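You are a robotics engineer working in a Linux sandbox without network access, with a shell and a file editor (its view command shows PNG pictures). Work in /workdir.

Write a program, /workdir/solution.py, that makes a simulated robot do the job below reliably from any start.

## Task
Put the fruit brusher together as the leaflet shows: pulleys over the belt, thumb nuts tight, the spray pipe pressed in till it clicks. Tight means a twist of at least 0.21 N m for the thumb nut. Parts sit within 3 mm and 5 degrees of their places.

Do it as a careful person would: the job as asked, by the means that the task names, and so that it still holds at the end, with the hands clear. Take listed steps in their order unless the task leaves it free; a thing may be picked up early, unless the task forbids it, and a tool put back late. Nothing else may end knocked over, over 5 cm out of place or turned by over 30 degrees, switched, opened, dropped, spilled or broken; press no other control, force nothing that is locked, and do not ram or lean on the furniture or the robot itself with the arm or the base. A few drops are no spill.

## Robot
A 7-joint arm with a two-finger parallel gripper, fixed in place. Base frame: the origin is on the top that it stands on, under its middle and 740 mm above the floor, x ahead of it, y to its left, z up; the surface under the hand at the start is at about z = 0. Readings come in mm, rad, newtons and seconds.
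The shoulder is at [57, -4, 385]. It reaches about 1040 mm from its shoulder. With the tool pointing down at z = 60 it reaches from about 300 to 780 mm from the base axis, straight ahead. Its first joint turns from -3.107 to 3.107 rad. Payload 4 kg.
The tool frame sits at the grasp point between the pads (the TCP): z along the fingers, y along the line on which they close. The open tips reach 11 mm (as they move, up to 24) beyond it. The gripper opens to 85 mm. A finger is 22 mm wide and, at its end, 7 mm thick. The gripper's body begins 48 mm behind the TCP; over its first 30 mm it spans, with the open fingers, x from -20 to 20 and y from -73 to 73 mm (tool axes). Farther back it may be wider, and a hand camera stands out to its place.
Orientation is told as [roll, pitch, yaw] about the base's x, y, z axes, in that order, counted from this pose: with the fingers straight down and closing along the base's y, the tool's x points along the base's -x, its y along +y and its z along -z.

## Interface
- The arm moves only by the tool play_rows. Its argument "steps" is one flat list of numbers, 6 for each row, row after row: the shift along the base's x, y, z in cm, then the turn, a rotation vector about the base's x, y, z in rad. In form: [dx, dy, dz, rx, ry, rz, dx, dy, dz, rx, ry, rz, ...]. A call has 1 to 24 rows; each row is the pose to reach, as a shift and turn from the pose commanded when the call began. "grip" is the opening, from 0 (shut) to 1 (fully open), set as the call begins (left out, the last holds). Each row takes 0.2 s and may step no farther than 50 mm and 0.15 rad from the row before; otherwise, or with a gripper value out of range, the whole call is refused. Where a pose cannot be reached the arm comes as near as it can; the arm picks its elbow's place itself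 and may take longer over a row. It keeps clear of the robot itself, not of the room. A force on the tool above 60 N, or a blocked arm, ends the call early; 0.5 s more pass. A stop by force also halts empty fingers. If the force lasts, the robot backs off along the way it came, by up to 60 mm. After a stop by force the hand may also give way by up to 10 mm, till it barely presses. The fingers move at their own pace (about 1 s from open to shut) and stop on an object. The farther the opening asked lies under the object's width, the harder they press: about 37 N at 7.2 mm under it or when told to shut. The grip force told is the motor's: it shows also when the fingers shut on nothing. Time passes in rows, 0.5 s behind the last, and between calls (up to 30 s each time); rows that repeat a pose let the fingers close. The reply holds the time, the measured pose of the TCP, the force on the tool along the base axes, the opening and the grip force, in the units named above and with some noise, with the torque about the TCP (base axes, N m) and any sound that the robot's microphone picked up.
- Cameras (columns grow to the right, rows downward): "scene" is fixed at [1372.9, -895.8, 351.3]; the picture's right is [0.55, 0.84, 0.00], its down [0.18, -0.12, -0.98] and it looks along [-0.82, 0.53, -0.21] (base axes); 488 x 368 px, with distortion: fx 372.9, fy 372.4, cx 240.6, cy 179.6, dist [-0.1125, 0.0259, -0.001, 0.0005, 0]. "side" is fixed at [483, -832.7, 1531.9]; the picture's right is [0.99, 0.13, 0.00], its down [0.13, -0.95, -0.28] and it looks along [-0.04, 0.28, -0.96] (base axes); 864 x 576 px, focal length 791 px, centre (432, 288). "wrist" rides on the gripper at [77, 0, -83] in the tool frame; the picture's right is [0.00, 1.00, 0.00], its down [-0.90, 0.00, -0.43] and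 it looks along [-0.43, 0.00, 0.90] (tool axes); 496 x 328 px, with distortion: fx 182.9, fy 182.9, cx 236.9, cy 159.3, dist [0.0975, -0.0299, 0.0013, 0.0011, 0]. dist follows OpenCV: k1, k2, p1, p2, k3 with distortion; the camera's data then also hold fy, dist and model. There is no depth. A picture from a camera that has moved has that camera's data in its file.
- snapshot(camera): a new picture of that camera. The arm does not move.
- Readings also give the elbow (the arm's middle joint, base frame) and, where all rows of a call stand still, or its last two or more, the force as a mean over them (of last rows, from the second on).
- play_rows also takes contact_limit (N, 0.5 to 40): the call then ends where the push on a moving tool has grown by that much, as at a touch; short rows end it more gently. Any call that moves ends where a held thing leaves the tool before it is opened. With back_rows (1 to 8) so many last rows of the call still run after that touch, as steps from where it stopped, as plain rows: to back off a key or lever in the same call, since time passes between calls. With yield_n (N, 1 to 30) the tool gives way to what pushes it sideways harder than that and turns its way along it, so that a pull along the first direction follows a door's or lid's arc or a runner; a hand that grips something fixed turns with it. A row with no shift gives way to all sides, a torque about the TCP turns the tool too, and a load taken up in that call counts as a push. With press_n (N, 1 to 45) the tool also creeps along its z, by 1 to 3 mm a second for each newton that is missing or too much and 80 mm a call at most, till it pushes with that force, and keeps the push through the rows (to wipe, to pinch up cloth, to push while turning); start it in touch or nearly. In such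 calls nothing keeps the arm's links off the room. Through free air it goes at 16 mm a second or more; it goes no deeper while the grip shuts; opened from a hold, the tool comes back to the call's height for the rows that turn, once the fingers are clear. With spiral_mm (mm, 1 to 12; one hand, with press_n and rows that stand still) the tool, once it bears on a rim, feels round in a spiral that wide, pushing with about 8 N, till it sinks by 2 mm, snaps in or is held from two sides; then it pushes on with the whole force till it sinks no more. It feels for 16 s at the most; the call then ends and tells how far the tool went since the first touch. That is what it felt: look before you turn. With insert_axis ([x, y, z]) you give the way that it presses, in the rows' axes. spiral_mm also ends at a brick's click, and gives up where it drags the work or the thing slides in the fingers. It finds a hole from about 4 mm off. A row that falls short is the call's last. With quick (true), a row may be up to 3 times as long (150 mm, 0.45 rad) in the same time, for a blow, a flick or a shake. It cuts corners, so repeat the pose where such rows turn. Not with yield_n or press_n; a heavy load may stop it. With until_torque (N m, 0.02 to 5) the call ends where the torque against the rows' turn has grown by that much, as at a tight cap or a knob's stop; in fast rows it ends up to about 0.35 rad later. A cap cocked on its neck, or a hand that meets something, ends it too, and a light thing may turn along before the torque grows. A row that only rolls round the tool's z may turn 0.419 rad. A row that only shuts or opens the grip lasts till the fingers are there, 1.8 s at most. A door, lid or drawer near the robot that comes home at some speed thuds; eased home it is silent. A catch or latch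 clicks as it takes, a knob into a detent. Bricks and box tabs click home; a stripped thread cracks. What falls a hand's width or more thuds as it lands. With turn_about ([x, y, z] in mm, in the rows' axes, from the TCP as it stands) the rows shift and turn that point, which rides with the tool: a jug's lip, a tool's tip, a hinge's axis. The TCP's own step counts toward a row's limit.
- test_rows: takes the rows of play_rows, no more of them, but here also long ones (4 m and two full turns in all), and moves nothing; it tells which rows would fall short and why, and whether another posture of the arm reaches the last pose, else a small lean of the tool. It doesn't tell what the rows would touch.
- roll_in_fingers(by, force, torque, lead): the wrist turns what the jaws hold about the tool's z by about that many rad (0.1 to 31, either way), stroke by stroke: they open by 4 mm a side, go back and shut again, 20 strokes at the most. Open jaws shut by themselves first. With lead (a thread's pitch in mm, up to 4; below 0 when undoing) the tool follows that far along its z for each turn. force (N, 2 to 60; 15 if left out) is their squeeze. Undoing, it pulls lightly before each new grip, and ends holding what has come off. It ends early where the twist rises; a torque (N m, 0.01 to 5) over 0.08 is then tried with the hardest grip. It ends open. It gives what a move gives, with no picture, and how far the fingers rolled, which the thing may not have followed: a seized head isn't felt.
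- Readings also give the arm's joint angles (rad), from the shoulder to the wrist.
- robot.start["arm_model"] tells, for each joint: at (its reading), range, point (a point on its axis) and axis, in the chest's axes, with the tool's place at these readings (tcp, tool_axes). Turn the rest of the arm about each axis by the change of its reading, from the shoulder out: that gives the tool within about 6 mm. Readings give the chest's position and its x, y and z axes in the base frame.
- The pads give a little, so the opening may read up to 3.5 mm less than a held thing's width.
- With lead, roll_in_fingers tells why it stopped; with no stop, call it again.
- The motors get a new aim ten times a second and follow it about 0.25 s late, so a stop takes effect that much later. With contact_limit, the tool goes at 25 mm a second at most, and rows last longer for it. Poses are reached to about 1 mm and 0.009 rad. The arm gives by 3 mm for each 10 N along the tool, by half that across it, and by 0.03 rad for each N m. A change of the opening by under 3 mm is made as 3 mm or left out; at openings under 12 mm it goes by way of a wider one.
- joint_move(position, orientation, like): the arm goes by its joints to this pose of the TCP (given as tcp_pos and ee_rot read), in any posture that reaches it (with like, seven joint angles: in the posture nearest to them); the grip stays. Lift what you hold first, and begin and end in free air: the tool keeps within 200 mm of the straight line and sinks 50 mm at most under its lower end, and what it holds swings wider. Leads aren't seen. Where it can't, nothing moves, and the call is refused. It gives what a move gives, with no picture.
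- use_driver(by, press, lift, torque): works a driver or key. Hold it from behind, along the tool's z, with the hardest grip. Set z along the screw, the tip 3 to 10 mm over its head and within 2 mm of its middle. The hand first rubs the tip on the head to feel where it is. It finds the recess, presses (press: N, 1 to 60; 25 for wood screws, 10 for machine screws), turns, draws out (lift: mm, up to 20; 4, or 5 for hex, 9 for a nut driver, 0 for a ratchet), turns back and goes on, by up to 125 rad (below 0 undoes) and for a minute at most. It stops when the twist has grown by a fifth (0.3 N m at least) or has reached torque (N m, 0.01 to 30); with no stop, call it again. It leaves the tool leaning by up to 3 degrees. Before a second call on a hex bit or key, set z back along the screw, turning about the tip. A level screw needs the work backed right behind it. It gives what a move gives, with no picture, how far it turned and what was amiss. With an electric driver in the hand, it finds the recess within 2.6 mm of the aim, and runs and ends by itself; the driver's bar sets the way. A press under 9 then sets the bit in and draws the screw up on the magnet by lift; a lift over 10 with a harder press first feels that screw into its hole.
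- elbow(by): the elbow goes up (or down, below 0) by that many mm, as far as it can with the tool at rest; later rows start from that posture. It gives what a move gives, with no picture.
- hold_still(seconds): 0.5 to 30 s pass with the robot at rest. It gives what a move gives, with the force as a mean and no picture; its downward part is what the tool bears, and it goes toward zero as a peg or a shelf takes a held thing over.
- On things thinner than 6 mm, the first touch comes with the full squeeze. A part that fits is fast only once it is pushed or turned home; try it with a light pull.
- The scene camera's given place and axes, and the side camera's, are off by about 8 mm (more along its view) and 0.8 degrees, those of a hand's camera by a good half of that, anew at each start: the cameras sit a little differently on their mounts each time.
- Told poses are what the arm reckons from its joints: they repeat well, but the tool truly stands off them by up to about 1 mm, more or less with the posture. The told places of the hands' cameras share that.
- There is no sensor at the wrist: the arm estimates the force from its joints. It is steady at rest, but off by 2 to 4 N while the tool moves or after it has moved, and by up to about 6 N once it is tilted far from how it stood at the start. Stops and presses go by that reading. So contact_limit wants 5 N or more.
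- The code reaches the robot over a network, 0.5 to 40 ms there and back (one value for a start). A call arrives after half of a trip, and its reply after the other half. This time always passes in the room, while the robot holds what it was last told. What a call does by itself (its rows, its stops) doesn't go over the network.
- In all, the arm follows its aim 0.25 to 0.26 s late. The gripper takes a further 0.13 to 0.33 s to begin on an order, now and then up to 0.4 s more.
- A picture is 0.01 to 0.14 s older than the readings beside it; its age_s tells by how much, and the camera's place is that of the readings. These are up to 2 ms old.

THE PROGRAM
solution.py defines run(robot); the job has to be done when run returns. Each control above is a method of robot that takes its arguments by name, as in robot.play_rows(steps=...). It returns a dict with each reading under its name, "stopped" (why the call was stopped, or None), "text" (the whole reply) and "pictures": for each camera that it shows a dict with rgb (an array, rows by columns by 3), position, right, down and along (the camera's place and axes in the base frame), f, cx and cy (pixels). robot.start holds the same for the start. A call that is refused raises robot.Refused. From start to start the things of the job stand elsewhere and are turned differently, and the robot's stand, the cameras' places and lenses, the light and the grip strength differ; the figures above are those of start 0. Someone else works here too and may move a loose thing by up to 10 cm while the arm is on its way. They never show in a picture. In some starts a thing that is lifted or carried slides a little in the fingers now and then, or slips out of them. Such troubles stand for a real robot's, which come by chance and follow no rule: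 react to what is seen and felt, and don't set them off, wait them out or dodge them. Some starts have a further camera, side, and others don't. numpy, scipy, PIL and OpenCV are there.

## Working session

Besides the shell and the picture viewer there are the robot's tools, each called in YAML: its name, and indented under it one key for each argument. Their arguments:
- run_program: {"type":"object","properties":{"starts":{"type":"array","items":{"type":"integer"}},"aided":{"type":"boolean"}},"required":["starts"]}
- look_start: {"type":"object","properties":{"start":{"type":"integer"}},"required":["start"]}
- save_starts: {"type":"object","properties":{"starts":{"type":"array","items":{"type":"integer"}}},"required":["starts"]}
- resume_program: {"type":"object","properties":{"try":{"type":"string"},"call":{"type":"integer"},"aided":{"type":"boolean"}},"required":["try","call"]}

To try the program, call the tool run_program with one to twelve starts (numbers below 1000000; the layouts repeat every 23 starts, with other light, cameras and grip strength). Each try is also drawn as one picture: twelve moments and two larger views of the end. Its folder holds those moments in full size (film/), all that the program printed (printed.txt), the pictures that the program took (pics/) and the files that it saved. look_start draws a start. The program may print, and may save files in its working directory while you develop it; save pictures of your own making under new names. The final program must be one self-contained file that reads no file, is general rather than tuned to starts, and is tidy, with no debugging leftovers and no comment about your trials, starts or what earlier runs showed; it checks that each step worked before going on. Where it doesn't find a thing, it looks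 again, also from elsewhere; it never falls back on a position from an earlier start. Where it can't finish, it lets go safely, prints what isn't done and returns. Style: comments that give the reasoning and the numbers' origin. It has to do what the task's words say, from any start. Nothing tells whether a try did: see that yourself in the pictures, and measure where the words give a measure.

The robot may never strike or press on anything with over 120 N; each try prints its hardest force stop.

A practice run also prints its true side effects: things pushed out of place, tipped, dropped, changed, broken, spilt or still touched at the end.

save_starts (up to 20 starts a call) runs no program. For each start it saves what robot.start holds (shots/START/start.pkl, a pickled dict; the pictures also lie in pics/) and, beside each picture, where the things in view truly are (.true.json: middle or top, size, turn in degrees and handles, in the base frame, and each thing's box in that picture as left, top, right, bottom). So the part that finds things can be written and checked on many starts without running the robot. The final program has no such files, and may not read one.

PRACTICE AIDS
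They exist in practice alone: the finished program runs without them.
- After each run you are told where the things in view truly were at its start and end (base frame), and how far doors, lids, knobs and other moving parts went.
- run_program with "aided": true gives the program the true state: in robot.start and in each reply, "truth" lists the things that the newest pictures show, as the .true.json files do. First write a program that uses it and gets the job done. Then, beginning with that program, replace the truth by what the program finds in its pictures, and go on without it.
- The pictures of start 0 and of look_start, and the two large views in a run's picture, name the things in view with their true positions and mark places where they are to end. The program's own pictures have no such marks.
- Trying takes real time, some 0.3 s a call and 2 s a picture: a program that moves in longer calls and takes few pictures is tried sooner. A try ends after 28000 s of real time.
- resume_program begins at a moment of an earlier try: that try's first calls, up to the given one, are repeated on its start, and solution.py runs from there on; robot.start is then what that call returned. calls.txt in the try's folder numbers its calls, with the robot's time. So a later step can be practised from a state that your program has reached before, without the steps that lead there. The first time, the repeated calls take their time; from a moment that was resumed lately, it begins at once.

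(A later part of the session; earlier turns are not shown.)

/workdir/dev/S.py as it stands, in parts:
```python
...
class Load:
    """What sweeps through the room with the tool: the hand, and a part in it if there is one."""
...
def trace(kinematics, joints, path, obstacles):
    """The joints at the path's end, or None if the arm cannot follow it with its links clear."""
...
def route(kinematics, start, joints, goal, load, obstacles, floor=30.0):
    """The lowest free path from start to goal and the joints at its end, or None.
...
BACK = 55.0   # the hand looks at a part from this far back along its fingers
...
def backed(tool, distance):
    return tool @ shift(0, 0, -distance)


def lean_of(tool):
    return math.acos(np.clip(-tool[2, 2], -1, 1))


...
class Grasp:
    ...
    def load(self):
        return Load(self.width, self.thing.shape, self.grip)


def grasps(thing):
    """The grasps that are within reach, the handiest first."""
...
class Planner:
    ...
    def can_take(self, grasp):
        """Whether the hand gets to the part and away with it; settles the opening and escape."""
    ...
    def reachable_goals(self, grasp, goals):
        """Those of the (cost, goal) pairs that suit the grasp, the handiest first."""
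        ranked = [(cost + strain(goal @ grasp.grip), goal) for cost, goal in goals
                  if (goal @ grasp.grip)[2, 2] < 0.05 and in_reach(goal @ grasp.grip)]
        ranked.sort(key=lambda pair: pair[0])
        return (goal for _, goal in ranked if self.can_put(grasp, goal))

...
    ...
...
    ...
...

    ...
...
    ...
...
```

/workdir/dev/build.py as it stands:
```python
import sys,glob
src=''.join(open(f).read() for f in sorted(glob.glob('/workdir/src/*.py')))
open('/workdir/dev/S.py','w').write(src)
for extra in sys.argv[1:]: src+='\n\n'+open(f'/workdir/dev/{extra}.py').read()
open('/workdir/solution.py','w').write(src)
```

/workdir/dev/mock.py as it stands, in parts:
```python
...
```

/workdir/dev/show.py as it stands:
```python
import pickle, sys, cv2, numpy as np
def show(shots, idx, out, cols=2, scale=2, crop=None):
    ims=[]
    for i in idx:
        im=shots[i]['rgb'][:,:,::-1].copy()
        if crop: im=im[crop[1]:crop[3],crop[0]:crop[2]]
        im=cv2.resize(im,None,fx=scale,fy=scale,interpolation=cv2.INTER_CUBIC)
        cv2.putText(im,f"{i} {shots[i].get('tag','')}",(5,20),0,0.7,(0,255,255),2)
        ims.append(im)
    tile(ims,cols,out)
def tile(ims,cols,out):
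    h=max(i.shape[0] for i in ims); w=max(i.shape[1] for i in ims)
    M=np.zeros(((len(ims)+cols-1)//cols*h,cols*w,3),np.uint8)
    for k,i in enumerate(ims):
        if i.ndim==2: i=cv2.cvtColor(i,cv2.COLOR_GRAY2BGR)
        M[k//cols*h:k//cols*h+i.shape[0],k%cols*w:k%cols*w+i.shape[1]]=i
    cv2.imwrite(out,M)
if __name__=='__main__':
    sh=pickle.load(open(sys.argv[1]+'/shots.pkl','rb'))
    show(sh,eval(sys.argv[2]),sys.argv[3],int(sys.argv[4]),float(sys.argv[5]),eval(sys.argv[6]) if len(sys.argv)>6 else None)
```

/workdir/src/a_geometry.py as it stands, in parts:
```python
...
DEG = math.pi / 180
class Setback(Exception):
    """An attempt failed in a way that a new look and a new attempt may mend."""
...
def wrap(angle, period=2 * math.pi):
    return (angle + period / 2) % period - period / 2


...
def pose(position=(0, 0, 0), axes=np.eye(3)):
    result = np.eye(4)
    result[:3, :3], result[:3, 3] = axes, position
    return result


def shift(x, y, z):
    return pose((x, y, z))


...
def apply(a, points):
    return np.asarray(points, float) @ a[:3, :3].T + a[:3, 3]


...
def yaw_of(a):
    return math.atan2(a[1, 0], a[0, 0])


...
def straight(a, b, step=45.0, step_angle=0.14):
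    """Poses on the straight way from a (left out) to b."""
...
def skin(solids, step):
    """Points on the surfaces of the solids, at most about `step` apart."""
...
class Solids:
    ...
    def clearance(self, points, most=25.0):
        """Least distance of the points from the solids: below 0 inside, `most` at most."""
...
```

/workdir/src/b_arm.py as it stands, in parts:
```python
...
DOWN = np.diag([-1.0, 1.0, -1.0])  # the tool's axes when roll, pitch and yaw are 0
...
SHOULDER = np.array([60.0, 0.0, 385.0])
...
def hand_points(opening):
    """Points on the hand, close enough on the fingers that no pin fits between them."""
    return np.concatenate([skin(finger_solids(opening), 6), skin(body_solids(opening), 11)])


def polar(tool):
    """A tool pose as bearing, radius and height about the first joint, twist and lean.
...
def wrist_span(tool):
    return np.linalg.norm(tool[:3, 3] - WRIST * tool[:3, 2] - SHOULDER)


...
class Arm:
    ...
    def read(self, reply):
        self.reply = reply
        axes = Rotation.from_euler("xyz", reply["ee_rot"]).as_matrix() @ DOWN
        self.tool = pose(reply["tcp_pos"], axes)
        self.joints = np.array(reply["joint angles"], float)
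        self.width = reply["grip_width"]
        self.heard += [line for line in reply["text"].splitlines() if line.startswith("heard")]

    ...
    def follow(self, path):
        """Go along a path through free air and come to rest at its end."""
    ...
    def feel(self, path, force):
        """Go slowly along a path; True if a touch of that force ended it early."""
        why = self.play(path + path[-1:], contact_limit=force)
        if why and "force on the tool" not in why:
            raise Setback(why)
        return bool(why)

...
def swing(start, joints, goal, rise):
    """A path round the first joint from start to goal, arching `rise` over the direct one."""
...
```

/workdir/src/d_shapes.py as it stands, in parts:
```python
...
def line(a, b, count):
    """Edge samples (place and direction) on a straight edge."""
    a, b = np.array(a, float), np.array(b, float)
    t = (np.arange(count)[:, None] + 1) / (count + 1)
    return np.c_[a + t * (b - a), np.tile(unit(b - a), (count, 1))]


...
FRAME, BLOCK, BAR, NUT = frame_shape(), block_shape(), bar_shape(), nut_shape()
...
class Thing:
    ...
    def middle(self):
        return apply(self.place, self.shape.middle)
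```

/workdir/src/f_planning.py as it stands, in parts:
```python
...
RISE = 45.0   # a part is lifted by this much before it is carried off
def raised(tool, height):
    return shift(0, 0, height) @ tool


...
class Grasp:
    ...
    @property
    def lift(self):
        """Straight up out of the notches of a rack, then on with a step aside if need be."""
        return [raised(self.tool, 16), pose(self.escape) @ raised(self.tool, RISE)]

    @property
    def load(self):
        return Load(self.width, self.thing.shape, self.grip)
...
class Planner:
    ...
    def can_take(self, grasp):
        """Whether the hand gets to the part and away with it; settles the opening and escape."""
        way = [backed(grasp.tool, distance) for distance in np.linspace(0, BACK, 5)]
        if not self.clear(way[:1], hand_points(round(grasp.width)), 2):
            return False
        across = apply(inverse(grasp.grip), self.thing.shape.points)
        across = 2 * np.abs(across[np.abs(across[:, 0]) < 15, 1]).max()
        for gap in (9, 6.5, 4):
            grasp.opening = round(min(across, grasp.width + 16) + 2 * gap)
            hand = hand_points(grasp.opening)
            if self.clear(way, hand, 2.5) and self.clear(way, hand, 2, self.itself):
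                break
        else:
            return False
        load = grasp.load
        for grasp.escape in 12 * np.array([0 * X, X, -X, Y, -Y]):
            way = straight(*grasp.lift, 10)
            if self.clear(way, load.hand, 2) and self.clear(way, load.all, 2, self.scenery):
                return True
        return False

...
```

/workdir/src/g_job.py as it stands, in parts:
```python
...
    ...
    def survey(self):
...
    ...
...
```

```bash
                           self.others) if way else None
            for goal in goals if lifted is not None else []:
                if self.carry(grasp, grasp.lift[-1], lifted, goal, height):
                    return grasp, way[0], goal
        return None
'''
s=s.replace("RISE = 45.0 ","RELEASE = 8.0  # the fingers open by this much to let go\nRISE = 45.0 ")
open(p,'w').write(s)
E
cat > src/g_job.py <<'E'


# ------------------------------------------------------------------------------ the job

# The table, in the frame's own frame, and places that between them show all of it.
TABLE_AREA = (-640, 680), (-330, 330)
SURVEY = ((-200, 60), (-440, 60), (-440, -170), (-200, -190), (50, -190), (290, -170),
          (520, -150), (520, 90), (290, 110), (100, 150))


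class Workshop:
    """Knows where everything is, and moves the camera to find out."""

    def __init__(self, robot):
        self.robot, self.arm = robot, Arm(robot)
        self.mount = np.eye(4)
        self.frame = self.leaflet = self.order = self.bench = None
        self.things, self.holders = [], []

    def scenery(self, without=None):
        solids = list(STAND)
        for place, shape in ((self.frame, FRAME), (self.leaflet, LEAFLET)):
            if place is not None:
                solids += moved(place, shape.room)
        for thing in self.things:
            if thing is not without:
                solids += moved(thing.place, thing.shape.room)
        return solids

    def background(self, shape, without=None):
        """What may hide a part of this shape.  A part's own holder overlaps it, so is left out."""
        return self.scenery(without) + ([] if HANDLING[shape].holder else self.holders)

    def look(self):
        picture = self.robot.snapshot(camera="wrist")["pictures"]["wrist"]
        return View(picture, self.arm.tool, self.arm.width, self.mount)

    def travel(self, tools, floor=110.0):
        """Take the empty hand to the first of these poses that it can get to.  No part is over 110."""
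        obstacles, load = Solids(self.scenery() + self.holders + TABLE), Load(self.arm.width)
        for tool in tools:
            points = apply(tool, load.all)
            if obstacles.clearance(points) < ROOM or points[:, 2].min() < floor:
                continue
            way = route(self.arm.kinematics, self.arm.aim, self.arm.joints, tool, load, obstacles, floor)
            if way:
                try:
                    self.arm.follow(way[0])
                    return True
                except Setback:
                    continue
        return False

    def look_at(self, target, distance, **wishes):
        """A list with a view of the target; it is empty if the camera cannot get there."""
        floor = 280 if self.leaflet is None else 110  # the leaflet is 265 high
        return [self.look()] if self.travel(viewpoints(target, distance, **wishes), floor) else []

    def rest(self):
        """Take the hand up clear of everything, and set the arm at ease there."""
        bearing = polar(pose(self.frame[:3, 3], DOWN))[0]
        if self.travel(from_polar([bearing, radius, 390, 0, 0, 0]) for radius in (480, 560, 400)):
            with contextlib.suppress(Setback):
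                self.arm.ease_posture()

    def survey(self):
        arm, views = self.arm, []
        arm.go(raised(arm.aim, max(0, 390 - arm.aim[2, 3])))
        if arm.joints[1] < 0 or abs(arm.joints[2]) > 1.3:
            arm.ease_posture()
        for bearing in (0, -45, 45, -90, 90):
            views += self.look_at(SHOULDER * X + 480 * rot(Z * bearing * DEG) @ X, 470)
            self.frame = find_frame(views[-3:])
            if self.frame is not None:
                break
        else:
            raise GiveUp("the frame was not found")
        for x in (0, -150, 150):
            views += self.look_at(apply(self.frame, (x, 130, 0)), 450)
            self.leaflet = find_leaflet(views, self.frame)
            if self.leaflet is not None:
                break
        else:
            raise GiveUp("the leaflet was not found")
        # Views from well apart in turn and lean tell the mount's errors from the frame's.
        middle = apply(self.frame, (0, 0, 40))
        for twist, outward, sideways in ((0, 35, 0), (130, 0, 15), (0, -10, 0), (-130, 0, -15)):
            views += self.look_at(middle, 250, twist=twist * DEG, outward=outward * DEG,
                                  sideways=sideways * DEG)
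        self.frame = calibrate(best_views(views, middle, 7), FRAME, self.frame)
        for x, y in SURVEY:
            views += self.look_at(apply(self.frame, (x, y, 0)), 320)
        for distance in (300, 230, 380, None):
            self.order = read_leaflet(views, self.leaflet, Solids(self.scenery()[:len(STAND)]))
            if self.order:
                break
            if distance is None:
                raise GiveUp("the order of the rollers could not be read")
            views += self.look_at(apply(self.leaflet, on_leaflet(156, 60)), distance)
        self.take_stock(views, TABLE_AREA)
        # The table is convex, so it reaches at least as far as what stands on it.
        corners = [apply(self.frame, (x, y, 0)) for x in (-149, 124) for y in (-102, 121)]
        corners += [thing.middle for thing in self.things]
        self.bench = cv2.convexHull(np.array(corners, np.float32)[:, :2].copy())

    def missing(self, shape):
        return COUNTS[shape] - sum(thing.shape is shape for thing in self.things)

    def take_stock(self, views, area):
        """Add the missing parts that these views show.  What is unsure gets a closer look."""
        for shape in filter(self.missing, COUNTS):
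            for place, share in find_parts(views, shape, self.frame, area, self.background(shape),
                                           self.missing(shape)):
                thing = Thing(shape, place)
                self.things.append(thing)
                if share < SURE:
                    closer = self.look_at(thing.middle, 240)
                    if closer and not self.relocate(thing, closer + best_views(views, thing.middle, 1), 20):
                        self.things.remove(thing)
                        continue
                    views = views + closer
                if abs(thing.place[2, 3] - shape.rests[0][2, 3]) < 3:
                    self.holders += moved(thing.place, thing.handling.holder)

    def relocate(self, thing, views, span):
        """Bring a loose part's pose up to date, if the views show it near where it was."""
        shape = thing.shape
        along = thing.place[:3, :3] @ shape.rests[0][0, :3]
        spot = on_ground(self.frame, upright(*thing.middle, math.atan2(along[1], along[0])))
        others = Solids(self.background(shape, thing))
        place, share = locate(views, shape, spot, span, others, shape.rests)
        note("relocate", thing, place, share, views)
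        if share < LIKELY:
            return False
        thing.place = min((place @ twin for twin in thing.handling.twins),
                          key=lambda twin: apart(twin, thing.place)[1])
        return True

    def hunt(self, shape, near=None):
        """Look for a missing part: round the place where it was lost, then all over the table."""
        wanted = self.missing(shape)
        self.arm.grip(OPEN)
        if near is not None:
            near, views = near * [1, 1, 0], []
            x, y, _ = apply(inverse(self.frame), near)
            for distance, twist, outward in ((300, 0, 5), (260, 100, 20), (260, -100, -10)):
                views += self.look_at(near, distance, twist=twist * DEG, outward=outward * DEG)
                if len(views) > 1:
                    self.take_stock(views, ((x - 250, x + 250), (y - 250, y + 250)))
                if self.missing(shape) < wanted:
                    return
        for twist, distance in ((0, 320), (90, 260)):
            views = []
            for x, y in SURVEY + ((0, 0),):
                views += self.look_at(apply(self.frame, (x, y, 0)), distance, twist=twist * DEG)
            self.take_stock(views, TABLE_AREA)
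            if self.missing(shape) < wanted:
                return


def note(*args):
    pass


class Job(Workshop):
    """Fits the parts, one after the other."""

    def __init__(self, robot):
        super().__init__(robot)
        self.held = None  # the grasp, while a part is in the fingers
        self.lost = []    # shapes and places of parts that have to be looked for

    def planner(self, thing):
        return Planner(self.arm.kinematics, thing, self.scenery(thing), self.holders)

    def lose(self, thing, near):
        self.things.remove(thing)
        self.lost.append((thing.shape, near))
        self.held = None

    # Choosing

    def choose(self, seats):
        """A grasp, the path to it, its goal, and the seat; that is None for a move on the table.

        A part that cannot be taken the way it has to go in is first set down in a better place.
        """
        shapes = {shape for shape, _ in seats}
        loose = [thing for thing in self.things if thing.shape in shapes and not thing.fitted]
        loose.sort(key=lambda thing: np.linalg.norm(thing.middle[:2] - SHOULDER[:2]))
        start = self.arm.aim, self.arm.joints
        for stage in ("handy", "via the table", "any lean"):
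            for thing in loose:
                handling, planner = thing.handling, self.planner(thing)
                if stage == "via the table":
                    plan = thing.shape is not PIPE and planner.plan(
                        *start, grasps(thing), self.table_goals, PEEK)
                    if plan:
                        return (*plan, None)
                    continue
                own = [seat for shape, seat in seats if shape is thing.shape]
                goals = [(0, raised(self.frame @ seat @ twin, handling.drop))
                         for seat in own for twin in handling.twins]
                steepest = handling.steepest if stage == "handy" else math.pi
                handy = [grasp for grasp in grasps(thing) if grasp.square
                         and (thing.shape in (BRUSH, SPONGE, PIPE) or (
                             math.acos(np.clip(-grasp.grip[2, 2], -1, 1)) < steepest
                             and (thing.shape is not BLOCK or grasp.width == 19)))]
                plan = planner.plan(*start, handy, lambda _: goals,
                                    handling.entry - handling.drop + PEEK)
                if plan:
                    return (*plan, min(own, key=lambda s: apart(self.frame @ s, plan[2])[0]))
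        return None

    def table_goals(self, grasp, stay=False):
        """(cost, pose) pairs for setting the part down on free table within easy reach."""
        thing, shape = grasp.thing, grasp.thing.shape
        others = Solids(self.scenery(thing) + self.holders)
        here = polar(pose(thing.middle, DOWN))
        # A quarter turn about the jaws' axis rights a part that has fallen over.
        tips = (0, 90, -90) if shape in (BLOCK, NUT) else (0,)
        closing = grasp.tool[:3, 1]
        goals = []
        for x, y in itertools.product(range(-450, 451, 30), range(-240, 181, 30)):
            spot = apply(self.frame, (x, y, 0))
            bearing, radius = polar(pose(spot, DOWN))[:2]
            if (not 330 < radius < 710 or cv2.pointPolygonTest(self.bench, tuple(spot[:2]), True) < -5
                    or others.clearance(np.array([spot + 3 * Z, spot + 60 * Z]), 60) < 40):
                continue
            distance = np.linalg.norm((spot - thing.middle)[:2])
            for tip, swivel in itertools.product(tips, range(-90, 91, 30)):
                axes = (rot(Z * (bearing - here[0] + swivel * DEG)) @ rot(closing * tip * DEG)
                        @ thing.place[:3, :3])
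                gain = axes[2, 2] - thing.place[2, 2]
                if gain < -0.1 or (gain < 0.5 and (tip or (distance < 50 and not stay))):
                    continue
                goal = pose(spot, axes) @ pose(-shape.middle)
                points = apply(goal, shape.points)
                points[:, 2] -= points[:, 2].min()
                room = others.clearance(points[::3], 45)
                if room > 22:
                    cost = distance / 400 + (45 - room) / 12 + max(0, radius - 660) / 40 - 6 * gain
                    goals.append((cost, raised(goal, -apply(goal, shape.points)[:, 2].min())))
        return goals

    # Taking and setting down

    def take(self, grasp, path):
        arm, thing = self.arm, grasp.thing
        arm.grip(grasp.opening)
        arm.follow(path)
        planned = thing.place
        if not self.relocate(thing, [self.look()], 10):
            self.lose(thing, thing.middle)
            raise Setback(f"a {thing.shape.name} is not where it was")
        if np.any(np.array(apart(planned, thing.place)) > (5, 6 * DEG)):
            raise Setback(f"a {thing.shape.name} lies otherwise than planned")
        hover = backed(grasp.tool, BACK)
        arm.go(backed(grasp.tool, BACK - 15))
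        touched = arm.feel(straight(arm.aim, grasp.tool, 5), 12)
        if not touched:
            arm.grip(0)
        slack = 3.5 if grasp.square else 16
        if touched or not -3.6 < arm.width - grasp.width < slack:
            arm.grip(grasp.opening)
            arm.go(hover, 20)
            self.lose(thing, thing.middle)
            raise Setback(f"the fingers missed a {thing.shape.name}")
        self.held = grasp
        if arm.feel(straight(arm.aim, grasp.lift[0], 5), 20):
            raise Setback(f"a {thing.shape.name} is caught")
        arm.follow(straight(*grasp.lift, 15))

    def carry(self, goal, height):
        grasp = self.held
        path = self.planner(grasp.thing).carry(grasp, self.arm.aim, self.arm.joints, goal, height)
        if path is None:
            raise Setback("there is no way to carry the part")
        self.arm.follow(path)

    def let_go(self):
        """Open a little, and back off along the fingers."""
        arm, grasp = self.arm, self.held
        arm.aim = arm.aim if apart(arm.aim, arm.tool)[0] < 1 else arm.tool
        grasp.thing.place = arm.tool @ inverse(grasp.grip)
        self.held = None
        arm.grip(max(arm.width, grasp.width) + RELEASE)
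        arm.follow(straight(arm.aim, backed(arm.aim, 25), 9) + [backed(arm.aim, d) for d in (40, BACK)])

    def set_down(self, goal):
        grasp = self.held
        self.carry(goal, PEEK)
        self.arm.feel(straight(self.arm.aim, raised(goal @ grasp.grip, -1.5), 2.5), 7)
        self.let_go()
        grasp.thing.place = goal
        if not self.relocate(grasp.thing, [self.look()], 14):
            self.lose(grasp.thing, grasp.thing.middle)

    # Putting in

    def frame_in(self, view, others, about):
        """The frame's pose as this view has it.  What errs in the view errs alike for a part in it."""
        place, share = fit([view], FRAME, self.frame, (1.5, 1.5, 1.5, 0.004, 0.004, 0.005), others,
                           about=pose(about[:3, 3], self.frame[:3, :3]))
        note("frame", place, share, view, others)
        return place if share > LIKELY else self.frame

    def measure(self, goal):
        """The tool's pose that brings the held part to the goal, from one picture of both."""
        grasp, view = self.held, self.look()
        shape, tool = grasp.thing.shape, view.tool
        pads = tool @ shift(0, 0, finger_tip(grasp.width) - 8)
        expected = tool @ inverse(grasp.grip)
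        # Flat pads fix the part but for a slide along them and a turn about the jaws' axis.
        roll = 0.03 if shape is PIPE else 0.003
        seen, share = fit([view], shape, expected, (0.8, 0.8, 0.6, roll, 0.01, 0.004), about=pads)
        turned = [pads @ turn(Y, angle * DEG) @ inverse(pads) @ expected for angle in range(-24, 25, 2)]
        slid = search([view], shape, turned, 9, plane=(tool[:3, 0], tool[:3, 2]))
        slid, better = fit([view], shape, slid, (3, 0.8, 3, 4 * roll, 0.05, 0.004), about=pads)
        note("held", grasp, expected, seen, share, slid, better, view)
        if better > share + 0.1:
            seen = slid
            grasp.grip = inverse(slid) @ tool
        others = Solids(self.scenery(grasp.thing)[len(STAND) + len(FRAME.room):] + moved(seen, shape.room))
        frame = self.frame_in(view, others, goal)
        return frame @ inverse(self.frame) @ goal @ inverse(seen) @ tool

    def insert(self, goal):
        """Lower the held part to its goal; where it catches, feel round, then measure anew."""
        arm, handling = self.arm, self.held.thing.handling
        entry = handling.entry - handling.drop
        self.carry(goal, entry + PEEK)
        for attempt in range(3):
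            put = self.measure(goal)
            arm.go(raised(put, entry + 5), 10)
            # Short rows where it may catch; the last 1.5 mm make sure that it is down.
            heights = np.r_[np.arange(entry + 3, entry - 4, -2), np.arange(entry - 7, 2, -4), 1, -1.5]
            force = 25 if self.held.thing.shape is PIPE else 12
            arm.feel([raised(put, height) for height in heights], force)
            note("insert", self.held.thing, attempt, arm.tool[:3, 3] - put[:3, 3], arm.reply)
            if arm.tool[2, 3] - put[2, 3] > 3:
                why = arm.play([arm.aim] * 3, press_n=force, spiral_mm=3.5, insert_axis=[0, 0, -1])
                if why and "left the tool" in why:
                    raise Setback(why)
                arm.aim = arm.tool
                note("spiral", self.held.thing, attempt, arm.tool[:3, 3] - put[:3, 3], arm.reply)
            if arm.tool[2, 3] - put[2, 3] < 3:
                return
            arm.go(raised(arm.aim, put[2, 3] + entry + PEEK - arm.aim[2, 3]), 10)
        raise Setback(f"a {self.held.thing.shape.name} does not go in")

    def inspect(self, thing, seat, view):
        """How far the part is from its seat in this view, in mm and rad; None if it isn't seen."""
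        shape = thing.shape
        rest = self.scenery(thing)
        frame = self.frame_in(view, Solids(rest[len(STAND) + len(FRAME.room):]
                                           + moved(self.frame @ seat, shape.room)), self.frame @ seat)
        seat = min((frame @ seat @ twin for twin in thing.handling.twins),
                   key=lambda twin: apart(twin, thing.place)[1])
        others = Solids(rest)
        place, share = fit([view], shape, seat, (1, 1, 2, 0.02, 0.02, 0.02), others)
        note("inspect", thing, seat, place, share, view, others)
        return apart(place, seat) if share > 0.45 else None

    def screw(self, thing):
        """Turn the held nut down the stud till it is tight."""
        arm = self.arm
        self.held = None
        for _ in range(8):
            arm.read(self.robot.roll_in_fingers(by=12.6, lead=1.25, torque=0.4))
            arm.aim = arm.tool
            note("screw", arm.tool, arm.reply)
            if "twist" in (arm.reply["stopped"] or "") + arm.reply["text"]:
                break
        arm.grip(45)
        arm.go(backed(arm.aim, BACK), 15)

    def fit_one(self, seats):
        """Bring one more part into one of these (shape, seat) pairs.  Gives that seat."""
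        for _ in range(10):
            try:
                while self.lost:
                    self.hunt(*self.lost.pop())
                if abs(self.arm.joints[2]) > 1.0:
                    self.rest()
                plan = self.choose(seats)
                if plan is None:
                    self.rest()
                    for shape in filter(self.missing, {shape for shape, _ in seats}):
                        self.hunt(shape)
                    plan = self.choose(seats)
                if plan is None:
                    raise GiveUp(f"no {seats[0][0].name} can be found and reached")
                grasp, path, goal, seat = plan
                note("plan", grasp, goal, seat, self.arm)
                self.take(grasp, path)
                if seat is None:
                    self.set_down(goal)
                    continue
                self.insert(goal)
                thing = grasp.thing
                if thing.shape is NUT:
                    self.screw(thing)
                    thing.place = raised(goal, -thing.handling.drop)
                else:
                    self.let_go()
                self.inspect(thing, seat, self.look())
                thing.place = raised(goal, -thing.handling.drop)
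                thing.fitted = True
                return seat
            except Setback as setback:
                note("setback", setback, self.arm)
                self.recover(str(setback))
        raise GiveUp(f"a {seats[0][0].name} could not be fitted")

    def recover(self, why):
        """After a setback: count a fallen part as lost, or set a held one down on the table."""
        arm, grasp = self.arm, self.held
        if grasp is None:
            return
        thing = grasp.thing
        thing.place = arm.tool @ inverse(grasp.grip)
        if "left the tool" in why or arm.width < grasp.width - 5:
            self.lose(thing, thing.middle)
            arm.grip(grasp.opening)
            return
        for goal in itertools.islice(self.planner(thing).reachable_goals(
                grasp, self.table_goals(grasp, stay=True)), 8):
            try:
                return self.set_down(goal)
            except Setback as setback:
                if "no way" not in str(setback):
                    return self.recover(str(setback))
        raise GiveUp(f"a {thing.shape.name} is in the hand and cannot be set down")

    def fit_all(self, shape, seats):
        while seats:
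            done = self.fit_one([(shape, seat) for seat in seats])
            seats = [seat for seat in seats if seat is not done]

    def fit_rollers(self):
        """The fingers need one side of a roller free, so the row grows from its middle outward."""
        seats = [shift(x, 0, 65) for x in NOTCHES]
        filled = []
        while len(filled) < 4:
            beside = [min(filled) - 1, max(filled) + 1] if filled else [1, 2]
            done = self.fit_one([(self.order[k], seats[k]) for k in beside if 0 <= k < 4])
            filled.append(NOTCHES.index(done[0, 3]))

    def assemble(self):
        walls = (WALL_Y, -WALL_Y)
        self.survey()
        self.fit_all(BLOCK, [shift(x, y, NOTCH_FLOOR) for y in walls for x in NOTCHES])
        self.fit_rollers()
        self.fit_all(BAR, [shift(0, y, WALL_TOP) for y in walls])
        self.fit_all(NUT, [shift(0, y, WALL_TOP + 16) for y in walls])
        self.fit_all(PIPE, [shift(SOCKET_X, 0, SOCKET_TOP + 74)])
        self.rest()
E
sed -i 's/^import functools/import contextlib\nimport functools/' src/a_geometry.py
cat > dev/mock.py <<'E'
import S, sys, time, pickle, numpy as np
from S import *
np.set_printoptions(precision=2,suppress=True,linewidth=200)
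class Robot:
    class Refused(Exception): pass
    def __init__(s,start):
        s.start=start; s.k=Kinematics(start); s.q=np.array(start['joint angles']); s.aim=s.k.forward(s.q)[0]; s.w=85; s.t=0; s.hold=0; s.qmax=np.zeros(7); s.ease=0
    def reply(s,why=None):
        s.qmax=np.maximum(s.qmax,abs(s.q))
        return dict(tcp_pos=s.aim[:3,3],ee_rot=Rotation.from_matrix(s.aim[:3,:3]@DOWN).as_euler('xyz'),grip_width=s.w,text='twist',stopped=why,time_s=s.t,**{'joint angles':s.q})
    def play_rows(s,steps,grip=None,**o):
        a=s.aim; last=a
        if grip is not None: s.w=max(grip*85,s.hold); s.t+=.6
        for r in np.reshape(steps,(-1,6)):
            g=pose(a[:3,3]+10*r[:3],rot(r[3:])@a[:3,:3]); d=apart(g,last); assert d[0]<50 and d[1]<.15,d; last=g
            q=s.k.solve(s.q,g); s.t+=max(.2,d[0]/25*('contact_limit' in o))
            if q is None: return s.reply('out of reach')
            s.q=q; s.aim=g; s.qmax=np.maximum(s.qmax,abs(s.q))
        s.t+=.5
        return s.reply()
    def roll_in_fingers(s,**o): s.t+=200; return s.reply()
    def joint_move(s,position,orientation,like):
        q=np.array(like); s.ease+=1
        for g in straight(s.k.forward(q)[0],s.aim): q=s.k.solve(q,g)
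        s.q=q; return s.reply()
class M(Job):
    def look(s): return None
    def relocate(s,*a): return True
    def measure(s,goal): return goal@s.held.grip
    def inspect(s,*a): return (0,0)
    def take(s,g,p): s.robot.hold=g.width; return Job.take(s,g,p)
    def hunt(s,*a): pass
    def survey(s):
        arm=s.arm; arm.go(raised(arm.aim, max(0, 390 - arm.aim[2, 3])))
        if arm.joints[1] < 0 or abs(arm.joints[2]) > 1.3: arm.ease_posture()
        s.frame,s.leaflet,items,_=s.W; s.order=[BRUSH,BRUSH,SPONGE,SPONGE]
        for n,p in items:
            t=Thing([k for k in COUNTS if k.name==n][0],p); s.things.append(t); s.holders+=moved(p,t.handling.holder)
        c=[apply(s.frame, (x, y, 0)) for x in (-149, 124) for y in (-102, 121)]+[t.middle for t in s.things]
        s.bench=cv2.convexHull(np.array(c,np.float32)[:,:2].copy()); s.rest()
def note(kind,*a):
    if kind=='plan':
        g,goal,seat,arm=a; r=polar(g.tool)[1]
        print(f"{g.thing.shape.name[:2] if seat is not None else g.thing.shape.name[:2].upper()}{r:.0f}/{lean_of(g.tool)/DEG:.0f}>{lean_of(goal@g.grip)/DEG:.0f}{'' if g.square else 'k'}",end=' ',flush=True)
    if kind=='setback': print('!',a[0],end=' ')
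S.note=note
if __name__=='__main__':
  W=pickle.load(open('worlds.pkl','rb'))
  for path in list(W)[int(sys.argv[1]):int(sys.argv[2])]:
    r=Robot(W[path][3]); j=M(r); j.W=W[path]; t=time.time(); print('L',int(path.split('start')[-1])%23,end=': ')
    try: j.assemble()
    except GiveUp as e: print('GIVEUP',e,[(t.shape.name,t.middle.round()) for t in j.things if not t.fitted][-3:])
    print(f'| sim {r.t:.0f} cpu {time.time()-t:.0f} ease {r.ease}',r.qmax)
E
cd dev; python build.py; python t4.py 0 10 | grep -c MISS; (python mock.py 0 5 > /tmp/m1 2>&1 & python mock.py 5 10 > /tmp/m2 2>&1; wait); cat /tmp/m1 /tmp/m2
```

```text
0
L 12: be318/0>0 be349/0>0 be436/0>0 be437/0>0 be446/0>0 be595/0>0 BE162/50>50k be335/0>0 GIVEUP no bearing block can be found and reached [('thumb nut', array([676., 470.,  15.])), ('thumb nut', array([592., 480.,  15.])), ('bearing block', array([-29., 240.,  15.]))]
| sim 184 cpu 15 ease 2 [1.59 1.3  0.83 2.29 0.6  1.57 2.76]
L 14: be579/0>0 be600/26>26 be641/0>0 be646/0>0 be731/13>13 be736/13>13 BE642/0>0 be653/0>0 GIVEUP no bearing block can be found and reached [('thumb nut', array([ 560., -117.,   15.])), ('thumb nut', array([ 473., -268.,   15.])), ('bearing block', array([939., 367.,  15.]))]
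| sim 178 cpu 2 ease 3 [2.1  1.34 1.38 2.19 0.74 1.57 2.99]
L 0: be508/0>0 be577/0>0 be619/0>0 be668/0>0 be714/0>0 be777/26>26 BE817/39>39k be657/0>0 GIVEUP no bearing block can be found and reached [('thumb nut', array([ 251., -563.,   15.])), ('thumb nut', array([  33., -489.,   15.])), ('bearing block', array([ 942., -179.,   15.]))]
| sim 172 cpu 2 ease 2 [1.39 1.53 0.78 2.02 0.32 1.38 2.42]
L 1: be608/0>0 be671/0>0 be685/0>0 be717/13>13 be727/13>13 be736/13>13 be769/13>13 BE613/13>13 be623/0>0 sp305/0>0 br314/0>35 br315/0>35 sp340/18>33 cl608/0>0 CL807/26>26 cl660/0>0 th502/0>0 th701/0>0 sp870/33>33 | sim 826 cpu 13 ease 3 [0.96 1.47 1.15 2.4  2.99 1.72 2.91]
L 2: be367/0>0 be548/0>0 be561/0>0 be607/0>0 be609/0>0 be628/0>0 BE768/26>26 be652/0>0 GIVEUP no bearing block can be found and reached [('thumb nut', array([226.,  29.,  15.])), ('thumb nut', array([ 525., -121.,   15.])), ('bearing block', array([852., 430.,  15.]))]
| sim 174 cpu 2 ease 2 [0.62 1.27 0.63 2.28 0.45 1.39 2.31]
L 9: be223/13>13 be328/0>0 be334/0>0 be339/0>0 be374/0>0 be445/0>0 be561/13>13 BE261/13>13 be336/0>0 sp621/0>0 br696/10>35 sp771/25>38 br845/30>30 cl504/0>0 cl678/0>0 th381/0>0 th695/0>0 sp415/0>0 | sim 796 cpu 8 ease 2 [1.76 1.4  0.6  2.42 0.95 1.57 2.06]
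L 15: be646/0>0 be678/0>0 be713/13>13 be725/13>13 be730/13>13 BE779/26>26 be671/0>0 BE943/58>58k be651/0>0 GIVEUP no bearing block can be found and reached [('thumb nut', array([ 533., -205.,   15.])), ('thumb nut', array([ 567., -145.,   16.])), ('bearing block', array([911., 471.,  15.]))]
| sim 190 cpu 2 ease 3 [1.13 1.75 1.06 2.22 0.38 1.77 2.6 ]
L 18: be406/0>0 be508/0>0 be557/0>0 be621/0>0 be713/13>13 be747/13>13 be764/26>26 BE949/58>58 be663/0>0 sp269/10>0 br280/0>35 br284/15>42 sp311/0>30 cl570/0>0 cl675/0>0 th460/0>0 th585/0>0 sp785/20>20 | sim 787 cpu 4 ease 3 [1.66 1.74 1.07 2.44 1.43 1.85 2.57]
L 20: be580/0>0 be594/0>0 be628/0>0 be634/0>0 be639/0>0 be686/0>0 be715/13>13 BE885/39>39k be643/0>0 sp210/15>15 br292/15>42 GIVEUP no brush roller can be found and reached [('clamp bar', array([620., -15.,   8.])), ('thumb nut', array([ 479., -210.,   16.])), ('thumb nut', array([ 373., -252.,   15.]))]
| sim 242 cpu 32 ease 2 [0.97 1.52 0.73 2.38 1.04 1.45 2.67]
L 21: be542/0>0 be590/0>0 be658/0>0 be658/13>13 be670/0>0 BE827/39>39 be660/0>0 BE885/39>39 be652/0>0 GIVEUP no bearing block can be found and reached [('thumb nut', array([ 676., -143.,   15.])), ('thumb nut', array([ 601., -190.,   15.])), ('bearing block', array([902., 328.,  15.]))]
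| sim 193 cpu 3 ease 2 [0.89 1.61 0.8  2.26 0.63 1.42 2.2 ]
```

```bash
cd /workdir/dev; cat > t6.py <<'E'
from mock import *
import collections
W=pickle.load(open('worlds.pkl','rb')); S.note=lambda *a:None
import matplotlib
E
cat > t6.py <<'E'
from mock import *
from show import tile
import collections
W=pickle.load(open('worlds.pkl','rb')); S.note=lambda *a:None; ims=[]
for path in [list(W)[int(i)] for i in sys.argv[1:]]:
    r=Robot(W[path][3]); j=M(r); j.W=W[path]
    try: j.assemble(); continue
    except GiveUp as e: msg=str(e)
    t=[t for t in j.things if not t.fitted and t.shape.name in msg][0]; P=j.planner(t); G=grasps(t); ok=[g for g in G if P.can_take(g)]
    print(path[-8:],t.shape.name,t.middle,'r',round(polar(pose(t.middle,DOWN))[1]),'yaw-bearing',round(wrap(yaw_of(t.place)-polar(pose(t.middle,DOWN))[0],math.pi)/DEG),len(G),len(ok))
    c=collections.Counter()
    for g in ok[:24]:
        goals=list(itertools.islice(P.reachable_goals(g,j.table_goals(g)),4)); hover=backed(g.tool,BACK)
        way=route(P.kinematics,j.arm.aim,j.arm.joints,hover,Load(g.opening),P.all)
        l=trace(P.kinematics,way[1],straight(hover,g.tool)+g.lift,P.others) if way else None
        c[(len(goals)>0,bool(way),l is not None)]+=1
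    print('   ',c,[(round(P.others.clearance(apply(g.tool,hand_points(round(g.width+8)))),1),round(lean_of(g.tool)/DEG),round(wrist_span(g.tool))) for g in sorted(G,key=lambda g:-P.others.clearance(apply(g.tool,hand_points(round(g.width+8)))))[:5]])
    im=np.zeros((400,400,3),np.uint8)
    pts=skin(j.scenery()+j.holders,6); pts=pts[pts[:,2]<300]
    for p in pts[np.argsort(pts[:,2])]:
        u=(p-t.middle)[:2]*[.8,-.8]+200; cv2.circle(im,(int(u[0]),int(u[1])),1,(255,min(255,p[2]*2.5),80),-1)
    u=(SHOULDER-t.middle)[:2]*[.8,-.8]+200; cv2.line(im,(200,200),(int(u[0]),int(u[1])),(0,0,255),1); ims.append(im)
if ims: tile(ims,4,'../v/a.png')
E
python t6.py 0 1 2 4 6 8 9
```

```text
_start12 bearing block [-28.97 240.39  14.83] r 256 yaw-bearing 87 666 102
    Counter({(True, True, True): 17, (True, False, False): 7}) [(np.float64(15.6), 26, 405), (np.float64(15.2), 39, 478), (np.float64(15.2), 39, 475), (np.float64(15.2), 39, 475), (np.float64(15.2), 39, 478)]
_start14 bearing block [938.79 367.27  15.44] r 952 yaw-bearing 8 64 0
    Counter() [(np.float64(-3.2), 58, 707), (np.float64(-3.8), 58, 717), (np.float64(-4.1), 58, 722), (np.float64(-4.3), 50, 717), (np.float64(-4.4), 58, 726)]
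start115 bearing block [ 942.19 -178.79   15.  ] r 900 yaw-bearing -84 132 0
    Counter() [(np.float64(-1.6), 50, 687), (np.float64(-1.8), 50, 687), (np.float64(-2.0), 50, 683), (np.float64(-2.0), 50, 683), (np.float64(-2.0), 39, 703)]
start117 bearing block [852.11 429.64  14.88] r 901 yaw-bearing -12 136 0
    Counter() [(np.float64(-2.0), 58, 663), (np.float64(-2.2), 50, 698), (np.float64(-2.2), 50, 698), (np.float64(-2.3), 50, 669), (np.float64(-2.3), 50, 669)]
start130 bearing block [910.96 470.74  15.07] r 972 yaw-bearing -88 34 0
    Counter() [(np.float64(-0.3), 65, 718), (np.float64(-2.0), 65, 706), (np.float64(-2.0), 58, 714), (np.float64(-2.0), 65, 711), (np.float64(-2.5), 58, 725)]
start135 brush roller [ 229.41 -125.8    32.87] r 211 yaw-bearing -76 480 0
    Counter() [(np.float64(13.0), 18, 293), (np.float64(13.0), 18, 293), (np.float64(13.0), 18, 317), (np.float64(13.0), 18, 317), (np.float64(12.2), 31, 351)]
start136 bearing block [902.38 328.31  15.2 ] r 904 yaw-bearing -57 132 0
    Counter() [(np.float64(6.2), 39, 725), (np.float64(3.9), 39, 709), (np.float64(3.7), 50, 721), (np.float64(3.2), 50, 717), (np.float64(3.2), 50, 724)]
```

View /workdir/v/a.png

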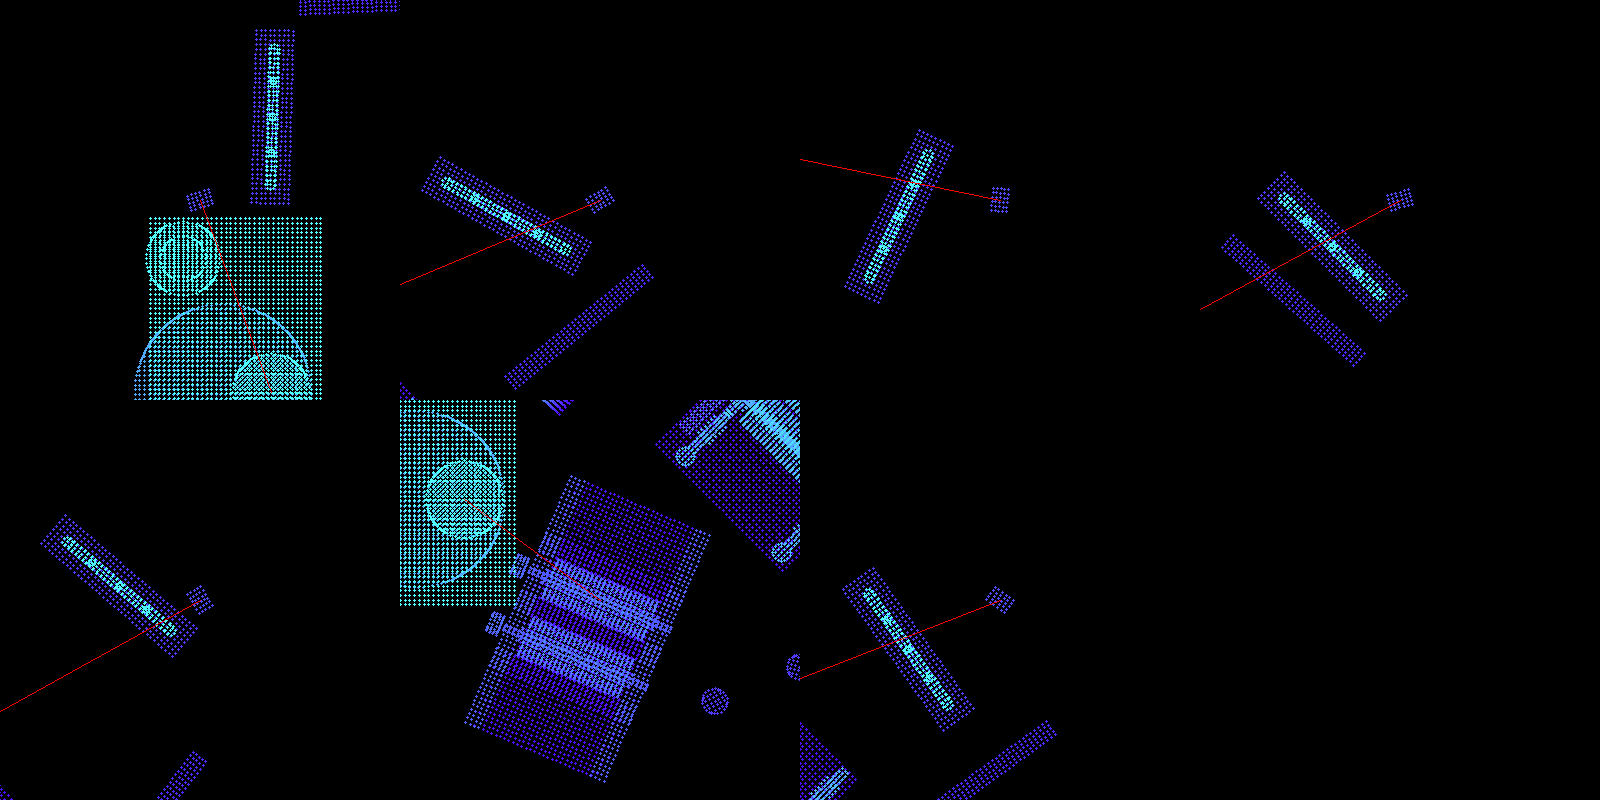

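```bash
cd /workdir/dev; python - <<'E'
import json,glob,collections
c=collections.Counter(); ex={}
for f in glob.glob('../shots/*/pics/*.true.json'):
    d=json.load(open(f))
    for a in d['things']: c[a['name']]+=1; ex[a['name']]=a
print(c); print([k for k in d if k!='things'])
for k in ex:
    if not any(w in k for w in('block','roller','bar','nut')): print(ex[k])
E
cat ../runs/012_start0/printed.txt | tail -15; cat ../runs/012_start0/calls.txt | tail -5; ls ../runs/012_start0 ../runs/012_start0/film
```

```text
Counter({'bearing block': 624, 'brush roller': 156, 'sponge roller': 156, 'clamp bar': 156, 'thumb nut': 156})
['time_s']
chest position: [0.0, 0.2, 384.9]
chest axes: [[1.0, 0.0, 0.0], [0.0, 1.0, 0.0], [0.0, 0.0, 1.0]]
SHORT [ 470. -700.  850.] time_s: 192.2
tcp_pos: [468.6, -696.5, 841.6]
ee_rot: [1.323, 0.153, -2.623]
wrist_force: [2.3, -2.0, -1.8]
ft_torque: [0.49, -0.12, -0.29]
grip_width: 85.1
grasp_force: 0.0
joint angles: [-1.037, 0.742, 1.033, 0.019, -1.068, 1.065, 1.45]
elbow: [199.8, -252.8, 691.1]
out of reach, approached as far as the arm can: row 8 (row 8: joint 4 at its end (1 is at the shoulder); short by 3.0 mm and 0.14 rad)
joints allow a turn about the tool's z of: [4.538, -1.571]
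chest position: [0.0, 0.2, 384.9]
chest axes: [[1.0, 0.0, 0.0], [0.0, 1.0, 0.0], [0.0, 0.0, 1.0]]
93 189.3 s play_rows
94 189.3 s snapshot
95 192.2 s play_rows
96 193.9 s play_rows
97 193.9 s snapshot
../runs/012_start0:
calls.txt
film
film.png
pics
printed.txt
shots.pkl
solution.py

../runs/012_start0/film:
00_0s.png
01_15s.png
02_33s.png
03_45s.png
04_62s.png
05_74s.png
06_96s.png
07_109s.png
08_128s.png
09_144s.png
10_178s.png
11_194s.png
```

View /workdir/start0/pics/000_scene.png

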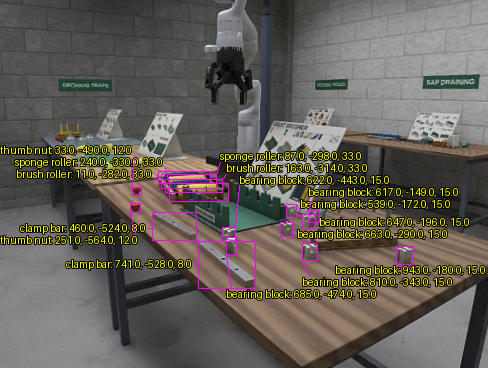

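```bash
cd /workdir; python - <<'E'
p='src/f_planning.py'; s=open(p).read()
s=s.replace('''        return [raised(self.tool, 16), pose(self.escape) @ raised(self.tool, RISE)]''','''        return [pose(share * self.escape) @ raised(self.tool, height)
                for share, height in ((0, 15), (0.65, 17), (1, RISE))]''')
s=s.replace("way = straight(*grasp.lift, 10)","way = straight(*grasp.lift[1:], 7)")
open(p,'w').write(s)
p='src/g_job.py'; s=open(p).read()
s=s.replace('''        if arm.feel(straight(arm.aim, grasp.lift[0], 5), 20):
            raise Setback(f"a {thing.shape.name} is caught")
        arm.follow(straight(*grasp.lift, 15))
''','''
    def lift(self):
        arm, lift = self.arm, self.held.lift
        if arm.feel(straight(arm.aim, lift[0], 5) + straight(*lift[:2], 5) + straight(*lift[1:], 5), 20):
            raise Setback(f"a {self.held.thing.shape.name} is caught")
''').replace("                self.take(grasp, path)\n","                self.take(grasp, path)\n                self.lift()\n")
open(p,'w').write(s)
E
cd dev; python build.py; cat > t7.py <<'E'
from mock import *
W=pickle.load(open('worlds.pkl','rb')); S.note=lambda *a:None
path=list(W)[0]; r=Robot(W[path][3]); j=M(r); j.W=W[path]; j.survey()
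t=[t for t in j.things if t.shape is BLOCK and t.middle[0]<0][0]
for o in j.things:
    if o.shape is BLOCK and o is not t: o.place=shift(0,0,-500)
P=j.planner(t); ok=[g for g in grasps(t) if P.can_take(g)]
for g in ok[:10]:
    goals=list(itertools.islice(P.reachable_goals(g,j.table_goals(g)),4)); hover=backed(g.tool,BACK)
    way=route(P.kinematics,j.arm.aim,j.arm.joints,hover,Load(g.opening),P.all)
    if not way: print('noway',polar(g.tool)); continue
    l=trace(P.kinematics,way[1],straight(hover,g.tool)+g.lift,P.others)
    print(polar(g.tool),l,polar(goals[0]@g.grip),P.others.clearance(apply(g.lift[-1],g.load.all)))
    high=raised(goals[0]@g.grip,37); out=[]
    for rise in (0,25,80,120,170,230):
        p=swing(g.lift[-1],l,high,rise); out.append((all(map(in_reach,p)),round(min(P.others.clearance(apply(x,g.load.all)) for x in p)),trace(P.kinematics,l,p,P.others) is not None))
    print('    ',out)
E
python t7.py; python mock.py 8 9
```

```text
[  1.92 262.86  34.22  -0.04   0.02   0.45] [ 1.68  0.89 -0.32  2.02  0.32  0.75 -0.36] [  1.25 358.17  34.39  -0.05   0.02   0.45] 5.87193751507494
     [(True, -5, True), (True, -6, True), (True, 6, True), (True, 5, True), (True, 6, True), (True, 5, True)]
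[  1.92 265.05  38.71  -0.04   0.02   0.45] [ 1.68  0.88 -0.32  2.01  0.32  0.76 -0.35] [  1.25 360.36  38.88  -0.04   0.02   0.45] 5.929583711654857
     [(True, -5, True), (True, -6, True), (True, 10, True), (True, 9, True), (True, 10, True), (True, 10, True)]
[  1.92 265.7   32.4   -0.04   0.03   0.68] [ 1.69  1.03 -0.32  1.79  0.26  1.05 -0.29] [  1.25 361.01  32.58  -0.04   0.03   0.68] 3.695091679519225
     [(True, -5, True), (True, -5, True), (True, 8, True), (True, 7, True), (True, 8, True), (True, 8, True)]
[  1.92 267.24  43.2   -0.04   0.02   0.45] [ 1.68  0.87 -0.33  2.01  0.31  0.78 -0.35] [  1.25 362.55  43.38  -0.04   0.02   0.45] 8.0180423273452
     [(True, -6, True), (True, -6, True), (True, 10, True), (True, 10, True), (True, 10, True), (True, 10, True)]
noway [  1.92 259.58  35.34  -0.25   0.06   0.22]
[  1.92 268.84  36.29  -0.04   0.03   0.68] [ 1.69  1.03 -0.32  1.78  0.25  1.07 -0.29] [  1.25 364.15  36.46  -0.04   0.03   0.68] 6.476822521061905
     [(True, -6, True), (True, -5, True), (True, 10, True), (True, 10, True), (True, 10, True), (True, 10, True)]
[  1.92 262.86  34.22   3.1    0.02   0.45] [ 1.38  1.07 -0.8   2.01  0.78  0.96  2.32] [  1.23 351.4   34.39   1.54   0.45  -0.01] 3.5171461112600717
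     [(True, -5, True), (True, -5, True), (True, 4, True), (True, 4, True), (True, 4, True), (True, 4, True)]
[  1.92 262.66  34.22  -0.25   0.11   0.44] [ 1.62  0.89 -0.3   2.03  0.22  0.71 -0.4 ] [  1.25 357.97  34.39  -0.25   0.11   0.44] 8.76438601315458
     [(True, -5, True), (True, -5, True), (True, 9, True), (True, 8, True), (True, 9, True), (True, 8, True)]
noway [  1.92 260.66  40.21  -0.25   0.06   0.22]
noway [  1.92 267.73  30.4   -0.04   0.04   0.87]
L 20: be580/0>0 be594/0>0 be628/0>0 be634/0>0 be639/0>0 be686/0>0 be715/13>13 BE885/39>39k be643/0>0 sp210/15>15 br292/15>42 GIVEUP no brush roller can be found and reached [('clamp bar', array([620., -15.,   8.])), ('thumb nut', array([ 479., -210.,   16.])), ('thumb nut', array([ 373., -252.,   15.]))]
| sim 243 cpu 66 ease 2 [0.97 1.52 0.73 2.38 1.04 1.45 2.67]
```

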